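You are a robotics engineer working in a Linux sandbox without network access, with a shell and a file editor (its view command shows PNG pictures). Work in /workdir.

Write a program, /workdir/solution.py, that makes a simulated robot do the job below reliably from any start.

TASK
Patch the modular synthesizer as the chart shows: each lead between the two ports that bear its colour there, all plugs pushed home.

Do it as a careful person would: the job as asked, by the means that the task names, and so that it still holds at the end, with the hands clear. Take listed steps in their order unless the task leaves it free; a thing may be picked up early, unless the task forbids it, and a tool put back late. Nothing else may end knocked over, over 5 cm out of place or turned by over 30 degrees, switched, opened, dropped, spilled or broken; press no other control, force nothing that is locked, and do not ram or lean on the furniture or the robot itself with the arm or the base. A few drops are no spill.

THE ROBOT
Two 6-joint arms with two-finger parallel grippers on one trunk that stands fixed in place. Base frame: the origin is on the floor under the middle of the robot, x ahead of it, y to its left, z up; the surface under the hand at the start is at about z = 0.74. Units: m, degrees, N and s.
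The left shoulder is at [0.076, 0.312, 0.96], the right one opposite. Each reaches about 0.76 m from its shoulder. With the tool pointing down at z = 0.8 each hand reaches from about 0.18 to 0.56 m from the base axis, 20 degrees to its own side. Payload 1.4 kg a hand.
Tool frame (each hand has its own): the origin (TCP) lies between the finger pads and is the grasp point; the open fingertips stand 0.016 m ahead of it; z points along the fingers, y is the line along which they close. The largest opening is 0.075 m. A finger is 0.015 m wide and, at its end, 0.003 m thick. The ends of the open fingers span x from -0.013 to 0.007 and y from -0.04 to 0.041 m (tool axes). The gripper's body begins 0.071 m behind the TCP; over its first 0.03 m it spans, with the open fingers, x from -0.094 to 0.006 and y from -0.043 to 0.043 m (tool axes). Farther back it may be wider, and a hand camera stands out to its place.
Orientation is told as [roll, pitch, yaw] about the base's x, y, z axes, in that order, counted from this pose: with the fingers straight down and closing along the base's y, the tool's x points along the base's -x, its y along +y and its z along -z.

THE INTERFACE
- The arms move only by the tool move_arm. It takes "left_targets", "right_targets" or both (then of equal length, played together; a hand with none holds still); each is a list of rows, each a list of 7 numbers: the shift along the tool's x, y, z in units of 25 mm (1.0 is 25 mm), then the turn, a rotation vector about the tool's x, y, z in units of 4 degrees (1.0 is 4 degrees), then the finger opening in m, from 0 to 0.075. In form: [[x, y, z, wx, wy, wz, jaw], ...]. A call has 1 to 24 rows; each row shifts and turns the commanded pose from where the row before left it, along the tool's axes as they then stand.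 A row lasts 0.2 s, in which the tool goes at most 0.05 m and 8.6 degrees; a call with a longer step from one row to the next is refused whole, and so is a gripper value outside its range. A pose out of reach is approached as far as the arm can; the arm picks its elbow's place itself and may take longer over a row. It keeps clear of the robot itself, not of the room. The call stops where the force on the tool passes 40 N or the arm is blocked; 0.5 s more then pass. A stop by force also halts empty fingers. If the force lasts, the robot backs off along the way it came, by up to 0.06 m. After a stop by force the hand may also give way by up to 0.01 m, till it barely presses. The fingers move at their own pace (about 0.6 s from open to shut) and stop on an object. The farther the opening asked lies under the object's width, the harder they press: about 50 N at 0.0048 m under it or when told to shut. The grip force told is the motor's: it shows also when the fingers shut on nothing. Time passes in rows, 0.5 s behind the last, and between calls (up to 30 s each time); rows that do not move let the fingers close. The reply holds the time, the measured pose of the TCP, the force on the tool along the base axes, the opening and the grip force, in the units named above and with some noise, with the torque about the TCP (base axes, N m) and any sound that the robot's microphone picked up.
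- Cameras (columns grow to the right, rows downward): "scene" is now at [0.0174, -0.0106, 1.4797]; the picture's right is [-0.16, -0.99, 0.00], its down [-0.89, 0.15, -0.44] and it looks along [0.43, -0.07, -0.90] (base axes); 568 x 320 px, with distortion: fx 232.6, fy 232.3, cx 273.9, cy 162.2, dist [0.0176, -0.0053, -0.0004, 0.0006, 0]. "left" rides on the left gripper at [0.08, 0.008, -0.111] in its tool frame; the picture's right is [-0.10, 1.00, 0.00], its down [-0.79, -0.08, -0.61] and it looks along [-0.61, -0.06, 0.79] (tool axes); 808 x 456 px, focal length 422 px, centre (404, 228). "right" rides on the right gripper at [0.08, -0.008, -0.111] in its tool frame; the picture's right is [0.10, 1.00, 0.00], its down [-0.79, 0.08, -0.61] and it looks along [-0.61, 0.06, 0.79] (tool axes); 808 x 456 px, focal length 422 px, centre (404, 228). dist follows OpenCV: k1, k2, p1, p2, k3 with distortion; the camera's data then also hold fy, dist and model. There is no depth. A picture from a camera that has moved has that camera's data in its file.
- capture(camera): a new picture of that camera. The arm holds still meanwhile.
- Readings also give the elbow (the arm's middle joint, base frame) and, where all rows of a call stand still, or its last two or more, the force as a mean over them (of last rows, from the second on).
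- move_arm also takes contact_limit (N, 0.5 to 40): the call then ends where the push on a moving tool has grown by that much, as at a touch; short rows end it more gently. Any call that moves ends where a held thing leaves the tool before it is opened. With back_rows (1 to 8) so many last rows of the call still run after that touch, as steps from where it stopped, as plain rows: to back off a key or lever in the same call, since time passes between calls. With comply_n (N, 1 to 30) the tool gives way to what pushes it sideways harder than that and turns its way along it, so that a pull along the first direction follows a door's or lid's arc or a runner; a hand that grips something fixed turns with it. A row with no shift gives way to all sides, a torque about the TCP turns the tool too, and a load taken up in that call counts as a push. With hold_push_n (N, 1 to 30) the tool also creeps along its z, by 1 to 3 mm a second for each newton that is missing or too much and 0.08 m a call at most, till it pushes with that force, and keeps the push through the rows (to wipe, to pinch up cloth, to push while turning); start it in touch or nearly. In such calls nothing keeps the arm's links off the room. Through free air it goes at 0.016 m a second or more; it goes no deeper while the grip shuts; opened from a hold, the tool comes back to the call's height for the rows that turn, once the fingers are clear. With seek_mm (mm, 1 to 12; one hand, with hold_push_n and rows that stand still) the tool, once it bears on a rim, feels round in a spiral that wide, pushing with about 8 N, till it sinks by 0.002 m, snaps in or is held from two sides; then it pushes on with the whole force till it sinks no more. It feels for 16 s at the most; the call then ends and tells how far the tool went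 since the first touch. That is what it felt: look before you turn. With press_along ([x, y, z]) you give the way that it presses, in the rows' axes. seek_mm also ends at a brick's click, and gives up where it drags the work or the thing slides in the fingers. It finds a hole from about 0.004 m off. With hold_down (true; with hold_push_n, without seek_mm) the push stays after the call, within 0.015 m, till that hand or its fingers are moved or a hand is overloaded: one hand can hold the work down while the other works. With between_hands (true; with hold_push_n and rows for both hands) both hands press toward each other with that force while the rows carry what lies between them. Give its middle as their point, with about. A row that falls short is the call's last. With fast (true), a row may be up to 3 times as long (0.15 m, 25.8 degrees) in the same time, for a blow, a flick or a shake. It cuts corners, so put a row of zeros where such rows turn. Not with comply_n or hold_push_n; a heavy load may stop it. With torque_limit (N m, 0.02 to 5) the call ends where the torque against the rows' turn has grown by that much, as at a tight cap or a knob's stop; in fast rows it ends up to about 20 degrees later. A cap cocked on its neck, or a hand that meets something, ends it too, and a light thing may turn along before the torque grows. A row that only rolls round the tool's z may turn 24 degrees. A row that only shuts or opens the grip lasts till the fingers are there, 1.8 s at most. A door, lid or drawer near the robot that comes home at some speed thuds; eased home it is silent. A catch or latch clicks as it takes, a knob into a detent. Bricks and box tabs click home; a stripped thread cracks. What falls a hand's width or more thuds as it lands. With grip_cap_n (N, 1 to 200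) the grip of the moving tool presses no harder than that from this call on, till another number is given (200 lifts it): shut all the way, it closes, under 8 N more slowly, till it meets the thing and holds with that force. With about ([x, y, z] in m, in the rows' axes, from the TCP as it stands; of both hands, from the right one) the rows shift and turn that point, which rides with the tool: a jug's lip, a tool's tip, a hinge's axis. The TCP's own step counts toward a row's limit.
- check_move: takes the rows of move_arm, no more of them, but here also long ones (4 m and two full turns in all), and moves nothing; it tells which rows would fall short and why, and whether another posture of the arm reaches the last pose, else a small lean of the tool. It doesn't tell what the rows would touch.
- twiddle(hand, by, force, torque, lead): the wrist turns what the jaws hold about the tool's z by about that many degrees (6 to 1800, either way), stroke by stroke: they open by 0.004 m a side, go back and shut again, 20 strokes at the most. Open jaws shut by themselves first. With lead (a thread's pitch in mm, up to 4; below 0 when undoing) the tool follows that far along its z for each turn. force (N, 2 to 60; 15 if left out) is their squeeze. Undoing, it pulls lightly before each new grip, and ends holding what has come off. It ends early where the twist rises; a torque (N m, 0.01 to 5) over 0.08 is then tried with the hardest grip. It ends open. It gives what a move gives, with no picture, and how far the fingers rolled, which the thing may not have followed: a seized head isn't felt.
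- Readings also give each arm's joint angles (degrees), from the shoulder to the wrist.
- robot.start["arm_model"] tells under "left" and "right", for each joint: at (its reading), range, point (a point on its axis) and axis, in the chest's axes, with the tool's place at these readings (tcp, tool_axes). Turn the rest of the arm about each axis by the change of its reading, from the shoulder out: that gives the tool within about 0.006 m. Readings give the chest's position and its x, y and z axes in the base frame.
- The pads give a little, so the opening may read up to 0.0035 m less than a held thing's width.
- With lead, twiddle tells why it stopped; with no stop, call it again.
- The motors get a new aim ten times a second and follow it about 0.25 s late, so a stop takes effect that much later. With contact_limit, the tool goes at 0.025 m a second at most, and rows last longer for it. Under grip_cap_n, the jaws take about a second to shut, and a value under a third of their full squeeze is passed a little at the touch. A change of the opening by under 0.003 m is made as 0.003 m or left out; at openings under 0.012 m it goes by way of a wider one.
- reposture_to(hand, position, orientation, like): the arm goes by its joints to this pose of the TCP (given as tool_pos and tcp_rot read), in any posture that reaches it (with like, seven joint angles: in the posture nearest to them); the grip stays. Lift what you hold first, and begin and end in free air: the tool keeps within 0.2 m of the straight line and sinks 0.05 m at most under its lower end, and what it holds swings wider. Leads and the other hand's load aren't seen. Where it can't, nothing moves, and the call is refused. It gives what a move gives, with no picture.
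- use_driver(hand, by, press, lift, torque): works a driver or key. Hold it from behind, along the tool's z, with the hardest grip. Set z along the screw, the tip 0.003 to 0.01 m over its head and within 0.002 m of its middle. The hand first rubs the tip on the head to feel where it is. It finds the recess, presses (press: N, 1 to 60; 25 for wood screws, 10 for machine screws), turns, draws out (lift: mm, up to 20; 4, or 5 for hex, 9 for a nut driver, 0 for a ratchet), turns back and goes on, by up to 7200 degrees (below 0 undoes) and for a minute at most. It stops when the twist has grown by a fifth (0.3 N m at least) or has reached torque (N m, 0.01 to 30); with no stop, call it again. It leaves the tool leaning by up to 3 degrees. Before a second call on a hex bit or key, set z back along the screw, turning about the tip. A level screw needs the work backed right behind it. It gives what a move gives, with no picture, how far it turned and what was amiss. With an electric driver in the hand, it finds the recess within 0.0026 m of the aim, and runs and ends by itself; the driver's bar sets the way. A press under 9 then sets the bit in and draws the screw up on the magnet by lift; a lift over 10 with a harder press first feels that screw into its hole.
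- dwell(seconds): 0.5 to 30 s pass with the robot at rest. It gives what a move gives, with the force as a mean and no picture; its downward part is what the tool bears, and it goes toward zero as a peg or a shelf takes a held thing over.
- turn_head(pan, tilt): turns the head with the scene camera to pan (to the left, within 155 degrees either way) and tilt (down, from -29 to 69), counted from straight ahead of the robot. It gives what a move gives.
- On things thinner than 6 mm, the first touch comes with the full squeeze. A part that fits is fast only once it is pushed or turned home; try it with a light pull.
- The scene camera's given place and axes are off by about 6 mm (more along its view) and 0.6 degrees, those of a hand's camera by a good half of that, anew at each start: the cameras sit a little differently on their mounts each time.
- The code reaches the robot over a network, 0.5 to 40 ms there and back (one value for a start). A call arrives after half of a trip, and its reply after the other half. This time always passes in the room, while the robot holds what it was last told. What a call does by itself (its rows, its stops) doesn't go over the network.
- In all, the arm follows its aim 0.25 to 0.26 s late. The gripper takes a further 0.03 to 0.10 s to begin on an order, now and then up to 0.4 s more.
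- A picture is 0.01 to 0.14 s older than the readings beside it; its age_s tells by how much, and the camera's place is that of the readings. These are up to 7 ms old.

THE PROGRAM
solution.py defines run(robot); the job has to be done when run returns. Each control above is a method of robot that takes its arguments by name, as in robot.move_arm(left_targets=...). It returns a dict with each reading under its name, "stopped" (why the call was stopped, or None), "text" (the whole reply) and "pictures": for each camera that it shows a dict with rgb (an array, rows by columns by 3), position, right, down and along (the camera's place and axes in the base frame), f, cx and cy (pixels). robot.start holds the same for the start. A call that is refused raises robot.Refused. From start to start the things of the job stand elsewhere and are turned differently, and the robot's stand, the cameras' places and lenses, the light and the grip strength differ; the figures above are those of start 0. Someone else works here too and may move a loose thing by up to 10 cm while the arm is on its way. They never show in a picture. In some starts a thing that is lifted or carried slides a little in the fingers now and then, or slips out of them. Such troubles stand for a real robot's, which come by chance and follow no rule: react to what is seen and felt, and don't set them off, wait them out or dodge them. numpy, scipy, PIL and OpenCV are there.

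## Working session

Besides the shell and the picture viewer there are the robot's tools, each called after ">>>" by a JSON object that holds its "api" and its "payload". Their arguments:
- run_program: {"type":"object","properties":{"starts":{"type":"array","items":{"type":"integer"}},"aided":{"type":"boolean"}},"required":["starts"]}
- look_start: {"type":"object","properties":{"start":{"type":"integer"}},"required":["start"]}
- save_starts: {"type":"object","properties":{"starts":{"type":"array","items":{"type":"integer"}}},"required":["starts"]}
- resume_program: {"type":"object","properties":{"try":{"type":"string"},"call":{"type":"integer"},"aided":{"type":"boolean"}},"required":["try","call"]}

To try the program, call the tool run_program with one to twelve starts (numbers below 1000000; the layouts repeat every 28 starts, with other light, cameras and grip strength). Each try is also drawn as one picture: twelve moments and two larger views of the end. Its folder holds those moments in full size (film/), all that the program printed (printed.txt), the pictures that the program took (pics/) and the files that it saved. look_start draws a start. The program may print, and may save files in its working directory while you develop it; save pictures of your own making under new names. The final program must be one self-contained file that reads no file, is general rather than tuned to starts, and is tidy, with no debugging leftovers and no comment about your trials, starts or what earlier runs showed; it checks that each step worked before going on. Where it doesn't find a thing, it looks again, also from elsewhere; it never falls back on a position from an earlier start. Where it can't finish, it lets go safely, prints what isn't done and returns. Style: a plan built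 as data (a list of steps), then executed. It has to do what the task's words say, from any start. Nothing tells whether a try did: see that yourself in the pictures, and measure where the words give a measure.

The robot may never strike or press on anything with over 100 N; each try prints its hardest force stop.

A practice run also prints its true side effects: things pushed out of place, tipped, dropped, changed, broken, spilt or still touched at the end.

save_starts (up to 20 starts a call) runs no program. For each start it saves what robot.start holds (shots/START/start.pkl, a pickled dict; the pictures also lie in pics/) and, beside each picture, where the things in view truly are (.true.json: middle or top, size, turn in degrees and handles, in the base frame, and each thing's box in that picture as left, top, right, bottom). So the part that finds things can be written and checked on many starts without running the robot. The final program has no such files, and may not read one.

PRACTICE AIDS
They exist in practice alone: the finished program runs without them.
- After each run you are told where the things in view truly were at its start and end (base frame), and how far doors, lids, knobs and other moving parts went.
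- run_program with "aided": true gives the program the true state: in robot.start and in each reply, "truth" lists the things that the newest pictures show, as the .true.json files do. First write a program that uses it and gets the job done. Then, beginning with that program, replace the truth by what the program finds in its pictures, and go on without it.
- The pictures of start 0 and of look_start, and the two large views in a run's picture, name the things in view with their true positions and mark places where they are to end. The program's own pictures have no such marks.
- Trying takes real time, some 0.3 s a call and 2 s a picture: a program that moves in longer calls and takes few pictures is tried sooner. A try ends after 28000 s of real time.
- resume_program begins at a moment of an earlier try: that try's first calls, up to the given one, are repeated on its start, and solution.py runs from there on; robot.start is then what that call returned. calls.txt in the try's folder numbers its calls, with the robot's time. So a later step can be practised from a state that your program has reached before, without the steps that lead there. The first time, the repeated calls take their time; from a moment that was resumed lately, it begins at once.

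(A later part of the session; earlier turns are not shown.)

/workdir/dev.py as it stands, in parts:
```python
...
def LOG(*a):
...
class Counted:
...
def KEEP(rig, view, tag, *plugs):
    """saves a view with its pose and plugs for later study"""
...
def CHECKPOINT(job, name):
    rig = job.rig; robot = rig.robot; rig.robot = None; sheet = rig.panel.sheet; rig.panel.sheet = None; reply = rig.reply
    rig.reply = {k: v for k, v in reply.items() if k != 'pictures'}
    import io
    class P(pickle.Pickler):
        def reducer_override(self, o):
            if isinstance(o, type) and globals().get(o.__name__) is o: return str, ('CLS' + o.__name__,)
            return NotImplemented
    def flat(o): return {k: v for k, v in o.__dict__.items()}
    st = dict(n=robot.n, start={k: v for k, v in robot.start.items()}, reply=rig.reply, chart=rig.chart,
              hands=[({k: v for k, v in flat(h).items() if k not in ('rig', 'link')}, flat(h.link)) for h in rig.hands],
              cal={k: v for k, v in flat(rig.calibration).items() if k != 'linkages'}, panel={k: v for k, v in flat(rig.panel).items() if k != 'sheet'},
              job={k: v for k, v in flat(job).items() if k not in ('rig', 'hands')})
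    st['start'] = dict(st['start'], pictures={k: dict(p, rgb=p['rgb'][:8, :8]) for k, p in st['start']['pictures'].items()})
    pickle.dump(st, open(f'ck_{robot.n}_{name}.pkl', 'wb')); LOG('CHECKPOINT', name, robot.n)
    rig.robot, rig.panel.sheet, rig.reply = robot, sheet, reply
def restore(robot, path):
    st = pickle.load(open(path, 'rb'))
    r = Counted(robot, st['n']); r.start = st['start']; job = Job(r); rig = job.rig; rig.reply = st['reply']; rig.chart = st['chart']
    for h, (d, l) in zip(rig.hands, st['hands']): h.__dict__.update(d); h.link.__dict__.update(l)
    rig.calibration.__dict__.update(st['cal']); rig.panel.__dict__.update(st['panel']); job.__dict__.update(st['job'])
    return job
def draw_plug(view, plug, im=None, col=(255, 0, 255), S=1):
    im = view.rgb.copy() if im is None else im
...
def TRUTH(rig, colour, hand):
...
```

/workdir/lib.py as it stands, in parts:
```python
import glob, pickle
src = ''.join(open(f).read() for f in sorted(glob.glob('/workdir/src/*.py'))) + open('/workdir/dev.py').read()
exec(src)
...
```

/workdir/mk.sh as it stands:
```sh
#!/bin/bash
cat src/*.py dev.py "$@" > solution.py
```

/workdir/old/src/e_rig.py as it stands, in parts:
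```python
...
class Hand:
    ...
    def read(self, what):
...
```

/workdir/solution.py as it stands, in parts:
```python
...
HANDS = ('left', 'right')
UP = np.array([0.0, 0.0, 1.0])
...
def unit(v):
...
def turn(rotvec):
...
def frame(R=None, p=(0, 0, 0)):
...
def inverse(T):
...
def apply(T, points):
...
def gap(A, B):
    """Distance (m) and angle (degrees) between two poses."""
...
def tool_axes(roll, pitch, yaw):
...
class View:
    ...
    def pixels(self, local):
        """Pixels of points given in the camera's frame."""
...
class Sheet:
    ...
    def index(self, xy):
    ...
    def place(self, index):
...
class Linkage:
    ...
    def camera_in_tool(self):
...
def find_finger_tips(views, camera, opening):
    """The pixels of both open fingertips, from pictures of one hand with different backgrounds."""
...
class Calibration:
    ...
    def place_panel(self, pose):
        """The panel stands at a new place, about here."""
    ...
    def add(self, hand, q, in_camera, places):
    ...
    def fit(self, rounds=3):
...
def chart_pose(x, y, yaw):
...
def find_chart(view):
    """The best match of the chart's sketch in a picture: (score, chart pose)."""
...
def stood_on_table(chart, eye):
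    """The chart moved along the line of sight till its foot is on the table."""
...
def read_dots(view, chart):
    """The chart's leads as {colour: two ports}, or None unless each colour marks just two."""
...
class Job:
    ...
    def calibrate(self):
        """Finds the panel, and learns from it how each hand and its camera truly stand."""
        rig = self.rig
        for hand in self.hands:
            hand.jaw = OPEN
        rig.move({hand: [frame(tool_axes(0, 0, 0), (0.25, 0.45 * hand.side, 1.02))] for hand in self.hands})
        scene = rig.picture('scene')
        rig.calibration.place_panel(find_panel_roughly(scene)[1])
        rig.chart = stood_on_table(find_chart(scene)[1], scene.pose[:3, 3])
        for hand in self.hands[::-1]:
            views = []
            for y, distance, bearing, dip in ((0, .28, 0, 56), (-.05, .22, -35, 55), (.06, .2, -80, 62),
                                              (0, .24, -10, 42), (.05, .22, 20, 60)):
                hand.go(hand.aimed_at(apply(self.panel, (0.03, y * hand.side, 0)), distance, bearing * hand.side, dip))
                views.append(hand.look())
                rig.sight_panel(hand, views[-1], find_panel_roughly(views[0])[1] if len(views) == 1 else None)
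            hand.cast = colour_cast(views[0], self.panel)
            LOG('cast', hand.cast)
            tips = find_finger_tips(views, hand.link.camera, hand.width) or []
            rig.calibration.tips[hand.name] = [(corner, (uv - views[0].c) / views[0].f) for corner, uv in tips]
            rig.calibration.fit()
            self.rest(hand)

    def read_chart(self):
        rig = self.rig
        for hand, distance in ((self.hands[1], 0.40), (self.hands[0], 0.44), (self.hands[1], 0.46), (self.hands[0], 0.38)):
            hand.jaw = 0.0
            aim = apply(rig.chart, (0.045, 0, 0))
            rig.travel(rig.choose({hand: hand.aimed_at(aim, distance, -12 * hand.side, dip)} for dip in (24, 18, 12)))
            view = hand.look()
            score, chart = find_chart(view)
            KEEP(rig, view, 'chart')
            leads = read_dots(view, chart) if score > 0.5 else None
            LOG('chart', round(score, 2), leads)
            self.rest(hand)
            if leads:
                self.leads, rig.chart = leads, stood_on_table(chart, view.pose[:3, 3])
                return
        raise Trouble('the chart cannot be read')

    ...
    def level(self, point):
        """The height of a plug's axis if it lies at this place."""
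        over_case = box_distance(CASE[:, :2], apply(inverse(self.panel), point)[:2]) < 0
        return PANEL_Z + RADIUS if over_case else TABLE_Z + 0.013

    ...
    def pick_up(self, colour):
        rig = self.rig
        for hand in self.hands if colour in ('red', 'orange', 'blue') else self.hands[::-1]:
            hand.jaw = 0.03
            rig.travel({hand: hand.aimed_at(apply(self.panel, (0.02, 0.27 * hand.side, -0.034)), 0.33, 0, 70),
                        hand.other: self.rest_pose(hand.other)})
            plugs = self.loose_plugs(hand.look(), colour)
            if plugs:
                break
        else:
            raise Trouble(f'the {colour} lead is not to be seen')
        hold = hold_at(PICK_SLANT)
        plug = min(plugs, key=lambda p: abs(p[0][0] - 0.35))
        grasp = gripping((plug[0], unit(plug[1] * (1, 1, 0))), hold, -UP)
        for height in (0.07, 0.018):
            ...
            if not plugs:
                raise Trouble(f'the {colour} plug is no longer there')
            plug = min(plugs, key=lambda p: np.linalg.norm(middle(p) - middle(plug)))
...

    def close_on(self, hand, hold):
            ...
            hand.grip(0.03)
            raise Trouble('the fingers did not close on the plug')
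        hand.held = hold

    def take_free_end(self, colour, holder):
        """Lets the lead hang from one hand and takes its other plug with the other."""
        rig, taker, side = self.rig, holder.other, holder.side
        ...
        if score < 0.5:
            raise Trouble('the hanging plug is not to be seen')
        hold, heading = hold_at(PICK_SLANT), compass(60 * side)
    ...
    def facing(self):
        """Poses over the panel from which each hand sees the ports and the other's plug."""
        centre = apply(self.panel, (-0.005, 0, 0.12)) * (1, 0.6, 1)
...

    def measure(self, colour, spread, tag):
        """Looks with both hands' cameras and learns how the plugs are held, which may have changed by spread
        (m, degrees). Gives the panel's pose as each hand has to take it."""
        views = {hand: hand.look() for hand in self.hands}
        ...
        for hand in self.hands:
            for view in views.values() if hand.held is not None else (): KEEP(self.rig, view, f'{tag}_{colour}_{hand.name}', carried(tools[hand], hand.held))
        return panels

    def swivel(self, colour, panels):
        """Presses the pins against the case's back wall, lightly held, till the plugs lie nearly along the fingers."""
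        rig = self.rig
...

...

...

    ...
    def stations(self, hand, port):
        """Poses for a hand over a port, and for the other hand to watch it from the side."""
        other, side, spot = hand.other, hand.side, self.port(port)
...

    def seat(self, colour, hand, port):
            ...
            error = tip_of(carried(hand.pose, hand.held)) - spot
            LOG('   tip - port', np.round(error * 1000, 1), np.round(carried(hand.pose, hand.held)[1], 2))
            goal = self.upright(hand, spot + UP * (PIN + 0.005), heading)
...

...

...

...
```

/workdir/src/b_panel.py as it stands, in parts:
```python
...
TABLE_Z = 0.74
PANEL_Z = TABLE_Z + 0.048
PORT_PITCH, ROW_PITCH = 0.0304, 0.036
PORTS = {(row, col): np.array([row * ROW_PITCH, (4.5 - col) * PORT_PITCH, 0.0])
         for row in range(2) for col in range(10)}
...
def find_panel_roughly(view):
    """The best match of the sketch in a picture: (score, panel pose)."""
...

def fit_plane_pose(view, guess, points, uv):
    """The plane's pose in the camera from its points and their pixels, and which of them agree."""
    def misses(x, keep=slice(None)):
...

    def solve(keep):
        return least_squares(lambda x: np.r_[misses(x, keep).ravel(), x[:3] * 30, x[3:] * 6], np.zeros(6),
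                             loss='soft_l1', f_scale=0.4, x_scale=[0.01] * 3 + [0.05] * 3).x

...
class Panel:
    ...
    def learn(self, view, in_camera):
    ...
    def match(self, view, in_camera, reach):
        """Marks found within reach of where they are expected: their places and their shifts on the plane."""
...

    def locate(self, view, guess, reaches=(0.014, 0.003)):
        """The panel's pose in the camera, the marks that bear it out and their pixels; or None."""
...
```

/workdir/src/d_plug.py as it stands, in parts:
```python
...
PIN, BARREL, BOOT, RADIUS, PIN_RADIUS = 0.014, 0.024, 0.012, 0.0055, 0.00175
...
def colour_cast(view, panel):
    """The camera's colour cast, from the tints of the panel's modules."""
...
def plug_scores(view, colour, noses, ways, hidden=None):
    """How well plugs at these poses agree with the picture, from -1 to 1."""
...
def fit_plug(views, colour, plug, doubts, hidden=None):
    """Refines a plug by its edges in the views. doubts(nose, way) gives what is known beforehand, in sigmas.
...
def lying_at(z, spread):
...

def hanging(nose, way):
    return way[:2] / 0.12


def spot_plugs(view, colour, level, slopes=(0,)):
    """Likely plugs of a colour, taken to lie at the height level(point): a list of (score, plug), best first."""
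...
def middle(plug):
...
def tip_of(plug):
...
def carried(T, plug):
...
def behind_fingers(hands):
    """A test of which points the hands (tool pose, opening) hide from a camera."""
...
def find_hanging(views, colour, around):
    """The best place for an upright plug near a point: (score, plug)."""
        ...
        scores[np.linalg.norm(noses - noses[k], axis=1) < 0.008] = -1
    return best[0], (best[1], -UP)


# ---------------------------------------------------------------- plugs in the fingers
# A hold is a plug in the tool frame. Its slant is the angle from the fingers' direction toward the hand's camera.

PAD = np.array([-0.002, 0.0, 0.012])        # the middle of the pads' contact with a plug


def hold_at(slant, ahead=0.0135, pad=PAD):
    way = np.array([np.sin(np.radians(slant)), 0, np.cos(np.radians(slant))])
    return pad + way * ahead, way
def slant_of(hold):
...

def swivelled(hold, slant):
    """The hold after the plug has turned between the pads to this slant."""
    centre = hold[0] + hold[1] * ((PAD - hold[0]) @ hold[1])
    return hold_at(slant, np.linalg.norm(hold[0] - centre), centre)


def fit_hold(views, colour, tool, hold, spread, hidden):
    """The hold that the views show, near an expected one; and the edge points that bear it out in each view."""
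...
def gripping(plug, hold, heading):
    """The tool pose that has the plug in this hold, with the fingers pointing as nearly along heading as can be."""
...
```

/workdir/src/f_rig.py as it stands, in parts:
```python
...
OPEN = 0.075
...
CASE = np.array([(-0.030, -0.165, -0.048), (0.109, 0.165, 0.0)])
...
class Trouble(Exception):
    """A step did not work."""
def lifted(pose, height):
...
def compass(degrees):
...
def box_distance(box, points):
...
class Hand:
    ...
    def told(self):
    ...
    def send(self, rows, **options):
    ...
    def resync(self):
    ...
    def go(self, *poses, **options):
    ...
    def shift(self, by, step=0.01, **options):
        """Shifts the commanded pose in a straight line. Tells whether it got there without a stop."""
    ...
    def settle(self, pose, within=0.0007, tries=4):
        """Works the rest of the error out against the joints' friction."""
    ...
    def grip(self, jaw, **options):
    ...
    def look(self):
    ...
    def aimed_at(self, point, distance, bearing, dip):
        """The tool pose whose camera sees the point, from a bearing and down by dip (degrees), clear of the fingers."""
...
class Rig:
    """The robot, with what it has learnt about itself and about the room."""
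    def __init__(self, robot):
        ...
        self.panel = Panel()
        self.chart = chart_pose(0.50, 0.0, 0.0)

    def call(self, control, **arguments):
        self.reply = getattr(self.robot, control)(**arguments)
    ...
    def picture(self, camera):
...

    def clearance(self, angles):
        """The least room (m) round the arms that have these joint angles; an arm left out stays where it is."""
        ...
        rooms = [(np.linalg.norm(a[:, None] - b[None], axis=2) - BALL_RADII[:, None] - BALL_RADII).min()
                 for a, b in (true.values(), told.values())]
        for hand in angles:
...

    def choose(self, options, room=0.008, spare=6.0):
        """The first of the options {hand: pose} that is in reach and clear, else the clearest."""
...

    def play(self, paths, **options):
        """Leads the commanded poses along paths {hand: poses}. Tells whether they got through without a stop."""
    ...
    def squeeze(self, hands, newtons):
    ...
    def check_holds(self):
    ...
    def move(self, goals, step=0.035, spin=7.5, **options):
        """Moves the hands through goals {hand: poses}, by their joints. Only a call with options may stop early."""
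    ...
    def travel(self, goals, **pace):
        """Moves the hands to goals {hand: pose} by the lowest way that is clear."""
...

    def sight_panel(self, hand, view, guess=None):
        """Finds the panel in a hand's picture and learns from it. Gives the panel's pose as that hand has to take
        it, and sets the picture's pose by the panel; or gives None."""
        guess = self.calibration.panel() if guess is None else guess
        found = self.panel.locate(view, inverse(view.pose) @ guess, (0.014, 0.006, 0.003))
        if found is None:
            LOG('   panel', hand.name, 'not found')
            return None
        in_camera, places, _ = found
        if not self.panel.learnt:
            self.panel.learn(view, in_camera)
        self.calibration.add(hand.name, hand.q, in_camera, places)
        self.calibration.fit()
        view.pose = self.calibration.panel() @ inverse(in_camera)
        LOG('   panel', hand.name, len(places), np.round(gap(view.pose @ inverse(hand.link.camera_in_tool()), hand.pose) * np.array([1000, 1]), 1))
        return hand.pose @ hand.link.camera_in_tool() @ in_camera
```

```bash
cd /workdir && cat > src/g_job.py <<'E'


# ---------------------------------------------------------------- the job

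PICK_SLANT, SEAT_SLANT = 57.0, 21.0
SEATABLE, TURNABLE = (2.0, 33.0), (2.0, 74.0)       # slants from which a plug is pushed home, or turned at the wall
ROUNDS_PER_LEAD = 14
# Tilts (degrees; toward the camera, sideways) through which a plug is rocked under the push till it snaps in.
ROCKING = ((0, 0), (4, 0), (-4, 0), (0, 3), (0, -3), (8, 0), (-8, 0), (0, 0))


class Job:
    def __init__(self, robot):
        self.rig = Rig(robot)
        self.hands = self.rig.hands
        self.leads = {}         # colour: its two ports, from the chart
        self.seated = {}        # port: colour
        self.nearest = {}       # colour: the hand that last saw that lead lying loose

    @property
    def panel(self):
        return self.rig.calibration.panel()

    @property
    def holders(self):
        return [hand for hand in self.hands if hand.held is not None]

    def rest_pose(self, hand):
        return frame(tool_axes(0, -10, 0), (0.27, 0.40 * hand.side, 1.0))

    def rest(self, *hands):
        self.rig.travel({hand: self.rest_pose(hand) for hand in hands or self.hands})

    # ------------------------------------------------------------ getting to know the scene

    def calibrate(self):
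        """Finds the panel, and learns from it how each hand and its camera truly stand."""
        rig = self.rig
        for hand in self.hands:
            hand.jaw = OPEN
        rig.move({hand: [frame(tool_axes(0, 0, 0), (0.25, 0.45 * hand.side, 1.02))] for hand in self.hands})
        scene = rig.picture('scene')
        rig.calibration.place_panel(find_panel_roughly(scene)[1])
        rig.chart = stood_on_table(find_chart(scene)[1], scene.pose[:3, 3])
        for hand in self.hands[::-1]:
            views = []
            for y, distance, bearing, dip in ((0, .28, 0, 56), (-.05, .22, -35, 55), (.06, .2, -80, 62),
                                              (0, .24, -10, 42), (.05, .22, 20, 60)):
                hand.go(hand.aimed_at(apply(self.panel, (0.03, y * hand.side, 0)), distance, bearing * hand.side, dip))
                views.append(hand.look())
                rig.sight_panel(hand, views[-1], find_panel_roughly(views[0])[1] if len(views) == 1 else None)
            hand.cast = colour_cast(views[0], self.panel)
            LOG('cast', hand.cast)
            tips = find_finger_tips(views, hand.link.camera, hand.width) or []
            rig.calibration.tips[hand.name] = [(corner, (uv - views[0].c) / views[0].f) for corner, uv in tips]
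            rig.calibration.fit()
            self.rest(hand)
        rig.calibrated = True

    def read_chart(self):
        rig = self.rig
        for hand, distance in zip(self.hands[::-1] * 2, (0.40, 0.44, 0.46, 0.38)):
            hand.jaw = 0.0
            aim = apply(rig.chart, (0.045, 0, 0))
            rig.travel(rig.choose({hand: hand.aimed_at(aim, distance, -12 * hand.side, dip)} for dip in (24, 18, 12)))
            view = hand.look()
            score, chart = find_chart(view)
            KEEP(rig, view, 'chart')
            leads = read_dots(view, chart) if score > 0.5 else None
            LOG('chart', round(score, 2), leads)
            self.rest(hand)
            if leads:
                self.leads, rig.chart = leads, stood_on_table(chart, view.pose[:3, 3])
                return
        raise Trouble('the chart cannot be read')

    # ------------------------------------------------------------ fetching a lead

    def level(self, point):
        """The height of a plug's axis if it lies at this place."""
        over_case = box_distance(CASE[:, :2], apply(inverse(self.panel), point)[:2]) < 0
        return PANEL_Z + RADIUS if over_case else TABLE_Z + 0.012

    def loose_plugs(self, view, colour):
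        plugs = []
        for score, plug in spot_plugs(view, colour, self.level):
            plug, support = fit_plug([view], colour, plug, lying_at(plug[0][2], 0.003))
            LOG('   plug', colour, round(score, 2), support, np.round(middle(plug), 4), np.round(plug[1], 2))
            if score > 0.7 and support[0] > 25:
                plugs.append(plug)
        KEEP(self.rig, view, 'loose_' + colour, *plugs)
        return plugs

    def vantages(self, colour):
        """Where to look for a lead: at the trays first, then over the whole table."""
        hands = sorted(self.hands, key=lambda hand: hand is not self.nearest.get(colour))
        spots = [(hand, 0.34, 0.315, 90, 88) for hand in hands]
        spots += [(hand, x, y, 0, 78) for y in (0.12, 0.36) for hand in hands for x in (0.40, 0.31, 0.49, 0.23)]
        for hand, x, y, bearing, dip in spots:
            aim = np.array([x, self.panel[1, 3] + y * hand.side, TABLE_Z + 0.02])
            yield hand, [hand.aimed_at(aim, 0.33, bearing * hand.side, dip - less) for less in (0, 12, 24)]

    def grasps(self, plugs):
        """Ways {hand: pose} to pick up one of these plugs, the handiest first, each with its plug and hold."""
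        for slant in (PICK_SLANT, 72, -PICK_SLANT, 90, -90):
            for plug in sorted(plugs, key=lambda p: abs(p[0][0] - 0.35)):
                for hand in sorted(self.hands, key=lambda h: -h.side * plug[0][1]):
                    yield {hand: picking(plug, hold_at(slant))}, plug, hold_at(slant)

    def search(self, colour):
        """Looks for a loose plug that a hand can pick up: (hand, plug, hold)."""
        for hand, poses in self.vantages(colour):
            try:
                hand.jaw = 0.0
                self.rig.travel(self.rig.choose({hand: pose, hand.other: self.rest_pose(hand.other)} for pose in poses))
                view = hand.look()
                for other in set(self.leads) - set(self.seated.values()) - set(self.nearest):
                    if any(score > 0.7 for score, _ in spot_plugs(view, other, self.level)):
                        self.nearest[other] = hand
                ways = list(self.grasps(self.loose_plugs(view, colour)))
                best = self.rig.choose(({h: lifted(pose, 0.012) for h, pose in way[0].items()} for way in ways), alone=True, index=True)
            except Trouble as trouble:
                LOG('   search:', trouble)
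                continue
            return (*ways[best][0], *ways[best][1:])
        raise Trouble(f'the {colour} lead is not to be found')

    def pick_up(self, colour):
        rig = self.rig
        hand, plug, hold = self.search(colour)
        self.nearest[colour], hand.jaw = hand, 0.028
        for height in (0.07, 0.018, 0.018):
            rig.travel({hand: lifted(picking(plug, hold), height), hand.other: self.rest_pose(hand.other)})
            plugs = self.loose_plugs(hand.look(), colour)
            if not plugs:
                raise Trouble(f'the {colour} plug is no longer there')
            before, plug = plug, min(plugs, key=lambda p: np.linalg.norm(middle(p) - middle(plug)))
            if height < 0.05 and np.linalg.norm((middle(plug) - middle(before))[:2]) < 0.008:
                break
        grasp = picking(plug, hold)
        hand.go(lifted(grasp, 0.010))
        hand.settle(lifted(grasp, 0.010), 0.001, 2)
        hand.shift(-UP * 0.024, 0.002, contact_limit=6)
        self.close_on(hand, hold)
        hand.go(lifted(grasp, 0.03), lifted(grasp, 0.18))

    def close_on(self, hand, hold):
        hand.grip(0.0, grip_cap_n=200)
        if not 0.0075 < hand.width < 0.0125:
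            hand.grip(0.028)
            raise Trouble('the fingers did not close on the plug')
        hand.held = hold

    # ------------------------------------------------------------ getting a plug into each hand

    def hang_pose(self, holder):
        roll = np.radians(-90 if slant_of(holder.held) > -20 else 90) * holder.side
        return frame(tool_axes(0, -60, -30 * holder.side) @ turn(UP * roll), (0.35, 0.15 * holder.side, 1.22))

    def passing(self, holder):
        """Poses in which the hands pass each other between hanging a lead and holding it side by side."""
        side = holder.side
        return {holder: frame(tool_axes(-45 * side, -15, 30 * side), (0.39, 0.30 * side, 1.11)),
                holder.other: frame(tool_axes(0, -50, 50 * side), (0.34, 0.14 * side, 0.95))}

    def take_free_end(self, colour, holder):
        """Lets the lead hang from one hand and takes its other plug with the other."""
        rig, taker, side = self.rig, holder.other, holder.side
        high = self.hang_pose(holder)
        if gap(holder.pose, high)[0] > 0.02:
            self.rest(taker)
            here = holder.pose[:3, 3]
            holder.go(frame(high[:3, :3], (*(here[:2] * 0.8 + high[:2, 3] * 0.2), max(here[2], 1.13))), high, step=0.025)
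        around = holder.pose[:3, 3] - high[:3, :3] @ holder.held[1] * 0.055 - UP * 0.305
        views, taker.jaw = [], 0.04
        for bearing, dip in ((35, 26), (85, 24)):
            rig.travel({taker: taker.aimed_at(around + UP * 0.015, 0.25, bearing * side, dip)})
            rig.call('dwell', seconds=1.0)
            views.append(taker.look())
        score, plug = find_hanging(views, colour, around)
        plug, support = fit_plug(views, colour, plug, hanging_near(plug, 0.01))
        LOG('   hanging', round(score, 2), support, np.round(plug[0] - around, 3), np.round(plug[1], 2), TRUE(rig, colour, plug))
        for view in views: KEEP(rig, view, 'hang_' + colour, plug)
        if score < 0.5:
            raise Trouble('the hanging plug is not to be seen')
        hold, heading = hold_at(PICK_SLANT, 0.016, DEEP_PAD), compass(60 * side)
        for short in (0.035, 0.0, 0.0):
            goal = frame(p=-short * heading) @ gripping(plug, hold, heading)
            taker.go(goal, step=0.015)
            if not short:
                taker.settle(goal, 0.001, 2)
            view = taker.look()
            plug, support = refit_hanging(view, colour, plug)
            LOG('   hanging', support, np.round((plug[0] - around) * 1000, 1), np.round(plug[1], 2), np.round((middle(carried(inverse(taker.pose), plug)) - middle(hold)) * 1000, 1), TRUE(rig, colour, plug))
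            KEEP(rig, view, 'hang_' + colour, plug)
            if gap(gripping(plug, hold, heading), taker.pose)[0] < 0.0025:
                break
        self.close_on(taker, hold)
        CHECKPOINT(self, 'taken')
        passing, facing = self.passing(holder), self.facing(0.19)
        rig.move({hand: [passing[hand], facing[hand]] for hand in self.hands})

    def hand_back(self, hand):
        """Lets go of a badly held plug so that it hangs from the other hand."""
        holder, side = hand.other, hand.other.side
        high = self.hang_pose(holder)
        low = frame(tool_axes(0, -55, 60 * side), high[:3, 3] + (0, 0.045 * side, -0.26))
        passing, facing = self.passing(holder), self.facing(0.19)
        self.rig.move({h: [facing[h], passing[h], last] for h, last in ((holder, high), (hand, low))})
        hand.held = None
        hand.grip(0.04)
        hand.go(frame(p=-0.08 * compass(60 * side)) @ low)

    # ------------------------------------------------------------ turning plugs in the fingers

    def facing(self, height=0.12):
        """Poses over the panel from which each hand sees the ports and the other's plug."""
        centre = apply(self.panel, (-0.005, 0, height)) * (1, 0.6, 1)
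        return {hand: frame(tool_axes(0, -12, -28 * hand.side), centre + (0, 0.093 * hand.side, 0)) for hand in self.hands}

    def measure(self, colour, spread, tag):
        """Looks with both hands' cameras and learns how the plugs are held, which may have changed by spread
        (m, degrees). Gives the panel's pose as each hand has to take it."""
        views = {hand: hand.look() for hand in self.hands}
        panels = self.rig.sight_with_both(views)
        tools = {hand: view.pose @ inverse(hand.link.camera_in_tool()) for hand, view in views.items()}
        hidden = behind_fingers([(tools[hand], hand.width) for hand in self.hands])
        for hand in self.holders:
            hand.held, support = fit_hold(list(views.values()), colour, tools[hand], hand.held, spread, hidden)
            LOG('   hold', hand.name, np.round(hand.held[0] * 1000, 1), round(slant_of(hand.held), 1), np.round(np.array(grip_of(hand.held)) * 1000, 1), support, TRUTH(self.rig, colour, hand))
            for view in views.values(): KEEP(self.rig, view, f'{tag}_{colour}_{hand.name}', carried(tools[hand], hand.held))
        return panels

    def wall_pose(self, hand, slant, depth, panel):
        """The tool pose that has the pin's tip so deep in the case's back wall, with the plug turned to this slant."""
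        axes = panel[:3, :3] @ tool_axes(0, -17, -8 * hand.side)
        spot = (CASE[1, 0] + PIN_RADIUS - depth, 0.09 * hand.side - 0.5 * self.panel[1, 3], -0.012)
        return frame(axes, apply(panel, spot) - axes @ tip_of(swivelled(hand.held, slant)))

    def swivel(self, turning, panels):
        """Presses the pins against the case's back wall, lightly held, till the plugs lie nearly along the fingers."""
        rig = self.rig

        def pose(hand, done, depth, height=0.0):
            if hand not in turning:
                done, depth = 0, -0.012
            slant = slant_of(hand.held) * (1 - done) + SEAT_SLANT * done
            return lifted(self.wall_pose(hand, slant, depth, panels[hand]), height)

        rig.move({h: [pose(h, 0, -0.012, 0.11), pose(h, 0, -0.008, 0.02), pose(h, 0, -0.008)] for h in self.hands})
        CHECKPOINT(self, 'wall')
        rig.squeeze(turning, 3)
        rig.move({hand: [pose(hand, done, depth) for done, depth in ((0, 0.002), (0.25, 0.007), (1, 0.008))]
                  for hand in turning}, step=0.003, contact_limit=25)
        outward = self.panel[:3, 0]
        for _ in range(3):
            short = {hand: (hand.pose - pose(hand, 1, 0))[:3, 3] @ outward for hand in turning}
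            LOG('   short', np.round(np.array(list(short.values())) * 1000, 1))
            if max(short.values()) < 0.0015:
                break
            rig.play({hand: [frame(p=-outward * np.clip(by, 0, 0.005)) @ hand.commanded] for hand, by in short.items()})
        rig.squeeze(turning, 200)
        for hand in turning:
            hand.held = swivelled(hand.held, SEAT_SLANT)
        facing = self.facing()
        rig.move({h: [pose(h, 0, -0.01), pose(h, 0, -0.01, 0.12), facing[h]] for h in self.hands})

    def ready_both(self, colour):
        """Gets both held plugs fit for the ports. Tells whether they are; if not, a badly held one now hangs free."""
        self.rig.move({hand: [lifted(hand.pose, max(0.0, pose[2, 3] - hand.pose[2, 3])), pose]
                       for hand, pose in self.facing().items()})
        for attempt in range(3):
            panels = self.measure(colour, (0.003, 9), 'before' if attempt == 0 else 'after')
            for hand in self.hands:
                if not firmly_held(hand.held, TURNABLE):
                    self.hand_back(hand)
                    return False
            turning = [hand for hand in self.hands if not firmly_held(hand.held, SEATABLE)]
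            if not turning:
                return True
            self.swivel(turning, panels)
        raise Trouble('a plug does not turn in the fingers')

    # ------------------------------------------------------------ plugging in

    def stations(self, hand, hold, port):
        """Poses for a hand over a port, and for the other hand to watch it from the side."""
        side, spot = hand.side, apply(self.panel, PORTS[port])
        for heading in (35, 50, 20, 65):
            over = gripping((spot + UP * 0.024, -UP), hold, compass(-heading * side))
            for apart, ahead, bearing in ((0.15, 0, 45), (0.17, 0, 45), (0.15, 0.03, 60), (0.17, -0.03, 40)):
                yield {hand: over, hand.other: frame(tool_axes(0, -18, bearing * side), spot + (ahead, -apart * side, 0.09))}

    def seat(self, colour, hand, port):
        rig = self.rig
        station = rig.choose(self.stations(hand, hand.held, port))
        heading = -station[hand][:3, 0]
        rig.move({h: [lifted(pose, 0.08 if h is hand else 0.03), pose] for h, pose in station.items()})
        CHECKPOINT(self, 'over')
        for attempt in range(4):
            spot = apply(self.measure(colour, (0.002, 4), 'seat')[hand], PORTS[port])
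            if not firmly_held(hand.held, (-5, 38)):
                raise Trouble('the plug has slid in the fingers')
            error = tip_of(carried(hand.pose, hand.held)) - spot
            LOG('   tip - port', np.round(error * 1000, 1), np.round(carried(hand.pose, hand.held)[1], 2))
            goal = gripping((spot + UP * (PIN + 0.005), -UP), hand.held, heading)
            if gap(goal, hand.pose)[1] > 1.5:
                hand.go(goal)
            hand.settle(goal, 0.001, 3)
            if np.linalg.norm(error[:2]) > 0.008 and attempt == 0:
                continue
            if self.push_home(hand, spot):
                self.seated[port] = colour
                return self.let_go(hand)
            hand.shift(UP * 0.025, 0.004)
            hand.go(lifted(goal, 0.004))
        raise Trouble('the plug does not go home')

    def push_home(self, hand, spot):
        """Lowers the pin into the port and pushes, rocking the plug if it binds. Tells whether it snapped in."""
        def height():
            return carried(hand.pose, hand.held)[0][2] - spot[2]

        def push(rows, **options):
            down = [float(v) for v in -UP @ hand.pose[:3, :3]]
            reply = hand.send(rows, hold_push_n=20, press_along=down, **options)
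            hand.resync()
            self.rig.check_holds()
            LOG('   nose', round(height() * 1000, 1), 'snap' in reply['text'])
            return 'snap' in reply['text']

        hand.shift(-UP * (height() + 0.002), 0.002, contact_limit=8)
        LOG('   nose', round(height() * 1000, 1), np.round((tip_of(carried(hand.pose, hand.held)) - spot) * 1000, 1))
        if height() > PIN - 0.0025:
            if push([[0.0] * 7] * 4, seek_mm=4):
                return True
            if height() > PIN - 0.006:
                return False
        for before, tilt in zip(ROCKING[:1] + ROCKING, ROCKING):
            pitch, lean = np.subtract(tilt, before) / 4 / 6
            rows = [[0.0] * 7] * 2 + [[0, 0, 0, float(lean), float(pitch), 0, 0]] * 6
            if push(rows, about=[float(v) for v in hand.held[0]]):
                return True
        return False

    def let_go(self, hand):
        hand.shift(UP * 0.003)
        hand.held = None
        hand.grip(0.02)
        hand.go(hand.pose @ frame(p=(0.004, 0, -0.03)), lifted(hand.pose @ frame(p=(0.03, 0, -0.06)), 0.02))

    def unplug(self, hand, port):
        """Draws a lead's one seated plug out again."""
        rig, hold = self.rig, hold_at(SEAT_SLANT, 0.016)
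        station = rig.choose(self.stations(hand, hold, port))
        heading, hand.jaw = -station[hand][:3, 0], 0.022
        station[hand] = lifted(station[hand] @ frame(p=(0.03, 0, -0.03)), 0.01)
        rig.move({h: [lifted(pose, 0.04), pose] for h, pose in station.items()})
        spot = apply(rig.sight_with_both({h: h.look() for h in self.hands})[hand], PORTS[port])
        grasp = gripping((spot, -UP), hold, heading)
        hand.go(grasp @ frame(p=(0.015, 0, -0.015)), grasp, step=0.01)
        hand.settle(grasp, 0.001, 2)
        del self.seated[port]
        self.close_on(hand, hold)
        hand.shift(UP * 0.03, 0.003)
        hand.go(lifted(grasp, 0.09))

    # ------------------------------------------------------------ one lead, whatever happens to it

    def patch(self, colour):
        for _ in range(ROUNDS_PER_LEAD):
            done = [port for port in self.leads[colour] if port in self.seated]
            if len(done) == 2:
                return
            try:
                if done:
                    self.unplug(self.holders[0].other if self.holders else self.hands[done[0] != self.leads[colour][0]], done[0])
                elif not self.holders:
                    self.pick_up(colour)
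                    CHECKPOINT(self, 'picked')
                elif len(self.holders) == 1:
                    self.take_free_end(colour, self.holders[0])
                elif self.ready_both(colour):
                    CHECKPOINT(self, 'turned')
                    for hand, port in zip(self.hands, self.leads[colour]):
                        self.seat(colour, hand, port)
                        CHECKPOINT(self, 'seated')
            except Trouble as trouble:
                LOG('TROUBLE', colour, trouble)
                DEV_TROUBLE(self)
                self.back_off()
        raise Trouble('it did not work in many tries')

    def back_off(self):
        """After trouble: grips firmly what is held, frees the empty fingers and rises clear."""
        rig = self.rig
        try:
            for hand in self.hands:
                hand.resync()
                hand.grip(0.0 if hand.held is not None else max(hand.jaw, 0.022), grip_cap_n=200)
            rig.move({hand: [lifted(hand.pose, np.clip(0.92 - hand.pose[2, 3], 0, 0.12))] for hand in self.hands}, step=0.02)
        except Trouble as trouble:
            LOG('   back off:', trouble)
E
python3 - <<'E'
p='/workdir/src/d_plug.py'; s=open(p).read()
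s=s.replace('''def hanging(nose, way):
    return way[:2] / 0.12
''','''def hanging_near(plug, spread):
    return lambda nose, way: np.r_[way[:2] / 0.12, (nose - plug[0]) / spread]
''')
s=s.replace('''    return best[0], (best[1], -UP)
''','''    return best[0], (best[1], -UP)


def refit_hanging(view, colour, plug):
    """A hanging plug in one near picture, where its size tells how far off it is; and the edges that bear it out."""
    across = unit(np.cross(plug[0] - view.pose[:3, 3], UP))
    a, b = np.mgrid[-12:13, -6:7].reshape(2, -1, 1) * 0.001
    noses = plug[0] + a * across + b * UP
    start = noses[plug_scores(view, colour, noses, np.tile(plug[1], (len(noses), 1))).argmax()], plug[1]
    return fit_plug([view], colour, start, hanging_near(start, 0.004))
''')
s=s.replace('''PAD = np.array([-0.002, 0.0, 0.012])        # the middle of the pads' contact with a plug


def hold_at(slant, ahead=0.0135, pad=PAD):''','''PAD = np.array([-0.004, 0.0, 0.012])        # the middle of the pads' contact with a plug that was picked off a surface
DEEP_PAD = np.array([-0.003, 0.0, 0.009])   # the same for a plug that was taken in the air


def hold_at(slant, ahead=0.015, pad=PAD):''')
s=s.replace('''def swivelled(hold, slant):
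    """The hold after the plug has turned between the pads to this slant."""
    centre = hold[0] + hold[1] * ((PAD - hold[0]) @ hold[1])
    return hold_at(slant, np.linalg.norm(hold[0] - centre), centre)
''','''def grip_of(hold):
    """How far the nose stands ahead of the pads' middle, and how far the plug's axis passes outside of it."""
    offset = hold[0] - PAD
    return offset @ hold[1], offset @ (-hold[1][2], 0, hold[1][0])


def firmly_held(hold, slants):
    ahead, outside = grip_of(hold)
    return slants[0] <= slant_of(hold) <= slants[1] and 0.0085 < ahead < 0.024 and -0.010 < outside < 0.007


def swivelled(hold, slant):
    """The hold after the plug has turned between the pads to this slant."""
    ahead = grip_of(hold)[0]
    return hold_at(slant, ahead, hold[0] - hold[1] * ahead)
''')
s+='''

def picking(plug, hold):
    """The tool pose that picks up a lying plug in this hold."""
    return gripping((plug[0], unit(plug[1] * (1, 1, 0))), hold, -UP * np.sign(hold[1][0]))
'''
open(p,'w').write(s)

p='/workdir/src/f_rig.py'; s=open(p).read()
s=s.replace('''        self.chart = chart_pose(0.50, 0.0, 0.0)
''','''        self.chart = chart_pose(0.50, 0.0, 0.0)
        self.calibrated = False
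''')
a=s.index("    def choose("); b=s.index("    def play(")
s=s[:a]+'''    def choose(self, options, room=0.008, spare=6.0, alone=False, index=False):
        """The first of the options {hand: pose} that is in reach and clear, else the clearest."""
        best = (-0.004, None)
        for k, option in enumerate(options):
            angles = {hand: hand.angles(pose, spare) for hand, pose in option.items()}
            if all(q is not None for q in angles.values()):
                clearance = self.clearance(angles, alone)
                if clearance > best[0]:
                    best = (clearance, k if index else option)
                if clearance >= room:
                    break
        if best[1] is None:
            raise Trouble('no pose in reach is clear')
        return best[1]

'''+s[b:]
s=s.replace("def clearance(self, angles):","def clearance(self, angles, alone=False):")
s=s.replace("                 for a, b in (true.values(), told.values())]","                 for a, b in (true.values(), told.values()) if not alone]")
a=s.index("    def sight_panel(")
s=s[:a]+'''    def sight_panel(self, hand, view, guess=None):
        """Finds the panel in a hand's picture and learns from it. Gives the panel's pose as that hand has to take
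        it, and sets the picture's pose by the panel; or gives None."""
        expected = inverse(view.pose) @ (self.calibration.panel() if guess is None else guess)
        found = self.panel.locate(view, expected, self.calibrated and guess is None)
        if found is None:
            LOG('   panel', hand.name, 'not found')
            return None
        in_camera, places = found
        if not self.panel.learnt:
            self.panel.learn(view, in_camera)
        seen = hand.pose @ hand.link.camera_in_tool() @ in_camera
        if self.calibrated and np.linalg.norm(apply(seen - self.calibration.panel(), places), axis=1).mean() > 0.006:
            LOG('   PANEL MOVED', np.round(seen[:3, 3], 4))
            self.calibration.place_panel(seen)
        self.calibration.add(hand.name, hand.q, in_camera, places)
        self.calibration.fit()
        view.pose = self.calibration.panel() @ inverse(in_camera)
        LOG('   panel', hand.name, len(places), np.round(gap(view.pose @ inverse(hand.link.camera_in_tool()), hand.pose) * np.array([1000, 1]), 1))
        return hand.pose @ hand.link.camera_in_tool() @ in_camera

    def sight_with_both(self, views):
        """sight_panel for pictures {hand: view}, of which one at least has to show the panel."""
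        panels = {hand: self.sight_panel(hand, view) for hand, view in views.items()}
        if all(panel is None for panel in panels.values()):
            panels = {hand: self.sight_panel(hand, view, find_panel_roughly(view)[1]) for hand, view in views.items()}
        if all(panel is None for panel in panels.values()):
            raise Trouble('the panel is not to be seen')
        return {hand: self.calibration.panel() if panel is None else panel for hand, panel in panels.items()}
'''
open(p,'w').write(s)

p='/workdir/src/b_panel.py'; s=open(p).read()
s=s.replace('''def fit_plane_pose(view, guess, points, uv):
    """The plane's pose in the camera from its points and their pixels, and which of them agree."""''','''def fit_plane_pose(view, guess, points, uv, trust):
    """The plane's pose in the camera from its points and their pixels, and which of them agree."""''')
s=s.replace("x[:3] * 30, x[3:] * 6]","x[:3] * 30, x[3:] * trust]")
a=s.index("    def locate(")
s=s[:a]+'''    def locate(self, view, guess, trusted):
        """The panel's pose in the camera and the marks that bear it out; or None. A trusted guess has its tilt right."""
        pose = guess
        for reach in (0.014, 0.006, 0.003):
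            places, shifts = self.match(view, pose, reach)
            if len(places) < 7:
                return None
            apart = np.linalg.norm(shifts[:, None] - shifts[None], axis=2)
            alike = apart < 0.002 + 0.08 * np.linalg.norm(places[:, None] - places[None], axis=2)
            keep = alike.mean(1) > 0.6 * alike.mean(1).max()
            places, uv = places[keep], view.pixels(apply(pose, places + shifts))[keep]
            pose, agree = fit_plane_pose(view, guess if trusted else pose, places, uv, 40 if trusted else 6)
            if agree.sum() < 7:
                return None
        printed = ~np.isin(places[agree, 0], (0, ROW_PITCH))
        return (pose, places[agree]) if printed.sum() >= 3 or not self.learnt else None
'''
open(p,'w').write(s)

p='/workdir/dev.py'; s=open(p).read()
s+='''def TRUE(rig, colour, plug):
    c = middle(plug)
    ts = [t for t in rig.robot.truth or [] if t['name'].startswith(colour + ' plug') and np.linalg.norm(np.array(t['centre']) - c) < 0.04]
    return '' if not ts else f"true d {np.round((np.array(ts[-1]['centre']) - c) * 1000, 1)} tilt {ts[-1].get('tilt')}"
def DEV_TROUBLE(job):
    job.troubles = getattr(job, 'troubles', 0) + 1
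    CHECKPOINT(job, 'trouble')
    if job.troubles >= MAX_TROUBLES: raise SystemExit
MAX_TROUBLES = 3
'''
s=s.replace("job={k: v for k, v in flat(job).items() if k not in ('rig', 'hands')})","calibrated=rig.calibrated, job={k: ({c: h.name for c, h in v.items()} if k == 'nearest' else v) for k, v in flat(job).items() if k not in ('rig', 'hands', 'troubles')})")
s=s.replace("job.__dict__.update(st['job'])\n","job.__dict__.update(st['job'])\n    rig.calibrated = st.get('calibrated', True); job.nearest = {c: rig.hands[HANDS.index(n)] for c, n in job.nearest.items()}\n")
open(p,'w').write(s)
E
cat > x1.py <<'E'

def run(robot):
    job = Job(Counted(robot))
    job.calibrate(); job.read_chart(); CHECKPOINT(job, 'ready')
    for colour in job.leads:
        LOG('=======', colour)
        job.patch(colour)
        job.rest(); job.rig.picture('scene'); CHECKPOINT(job, 'after_' + colour)
E
./mk.sh x1.py; python3 -c "import ast;ast.parse(open('solution.py').read())"
```

```text
(no output)
```

>>> {"api": "run_program", "payload": {"starts": [0,5], "aided": true}}

```text
start 0: the program ran to its end; ended at 304 s after 240 calls; force stops 0; side effects: yellow patch a is still touched; picture: runs/033_start0/film.png
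truly, at the start (base frame, m): red patch lead middle [0.325, 0.353, 0.751]; red plug middle [0.306, 0.256, 0.754], turned 31.0 degrees; red plug middle [0.344, 0.256, 0.754], turned 89.0 degrees; orange patch lead middle [0.398, 0.353, 0.751]; orange plug middle [0.378, 0.256, 0.754], turned 38.0 degrees; orange plug middle [0.416, 0.256, 0.754], turned 161.0 degrees; yellow patch lead middle [0.36, -0.352, 0.751]; yellow plug middle [0.34, -0.256, 0.754], turned 92.0 degrees; yellow plug middle [0.378, -0.256, 0.754], turned 144.0 degrees; green patch lead middle [0.43, -0.352, 0.751]; green plug middle [0.41, -0.255, 0.754], turned 165.0 degrees; green plug middle [0.448, -0.255, 0.754], turned 21.0 degrees; blue patch lead middle [0.254, 0.353, 0.751]; blue plug middle [0.234, 0.256, 0.754], turned 37.0 degrees; blue plug middle [0.272, 0.256, 0.754], turned 50.0 degrees; purple patch lead middle [0.22, -0.353, 0.751]
truly, at the end (base frame, m): red plug middle [0.336, 0.139, 0.799], turned 130.0 degrees; orange patch lead middle [0.396, 0.084, 0.824]; orange plug middle [0.328, 0.048, 0.799], turned 94.0 degrees; yellow plug middle [0.37, -0.145, 1.21], turned -9.0 degrees; green patch lead middle [0.43, -0.352, 0.751]; green plug middle [0.41, -0.255, 0.754], turned 161.0 degrees; blue patch lead middle [0.254, 0.353, 0.751]; blue plug middle [0.234, 0.257, 0.755], turned 98.0 degrees; blue plug middle [0.272, 0.256, 0.755], turned 20.0 degrees; purple patch lead middle [0.22, -0.353, 0.751]; purple plug middle [0.2, -0.257, 0.754], turned 126.0 degrees; purple plug middle [0.238, -0.257, 0.754], turned 154.0 degrees; white patch lead middle [0.29, -0.353, 0.751]; white plug middle [0.27, -0.256, 0.755], turned 154.0 degrees; white plug middle [0.308, -0.256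, 0.755], turned 34.0 degrees; modular synthesizer middle [0.363, -0.001, 0.77], turned -96.0 degrees

start 5: the program ran to its end; ended at 71 s after 49 calls; force stops 0; side effects: red patch a is still touched; picture: runs/033_start5/film.png
truly, at the start (base frame, m): red patch lead middle [0.375, 0.355, 0.751]; red plug middle [0.349, 0.26, 0.754], turned 27.0 degrees; red plug middle [0.387, 0.257, 0.754], turned 85.0 degrees; orange patch lead middle [0.448, 0.349, 0.751]; orange plug middle [0.421, 0.254, 0.754], turned 34.0 degrees; orange plug middle [0.459, 0.251, 0.754], turned 157.0 degrees; yellow patch lead middle [0.399, -0.413, 0.751]; yellow plug middle [0.374, -0.318, 0.754], turned 95.0 degrees; yellow plug middle [0.412, -0.315, 0.754], turned 147.0 degrees; green patch lead middle [0.469, -0.409, 0.751]; green plug middle [0.444, -0.313, 0.754], turned 168.0 degrees; green plug middle [0.482, -0.311, 0.754], turned 25.0 degrees; blue patch lead middle [0.304, 0.361, 0.751]; blue plug middle [0.278, 0.265, 0.754], turned 33.0 degrees; blue plug middle [0.315, 0.263, 0.754], turned 45.0 degrees; purple patch lead middle [0.26, -0.422, 0.751]
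truly, at the end (base frame, m): red patch lead middle [0.364, 0.213, 1.096]; red plug middle [0.366, 0.157, 1.213], turned -170.0 degrees; red plug middle [0.376, 0.226, 0.929], turned 126.0 degrees; orange patch lead middle [0.448, 0.349, 0.751]; orange plug middle [0.421, 0.254, 0.754], turned 32.0 degrees; orange plug middle [0.459, 0.251, 0.754], turned 157.0 degrees; blue patch lead middle [0.304, 0.36, 0.751]; blue plug middle [0.278, 0.265, 0.754], turned 35.0 degrees; blue plug middle [0.315, 0.263, 0.754], turned 48.0 degrees; white plug middle [0.304, -0.322, 0.754], turned 168.0 degrees; modular synthesizer middle [0.373, -0.06, 0.77], turned -92.0 degrees; short lead board middle [0.373, 0.322, 0.744], turned -94.0 degrees; patch chart middle [0.664, -0.075, 0.873], turned -86.0 degrees
```

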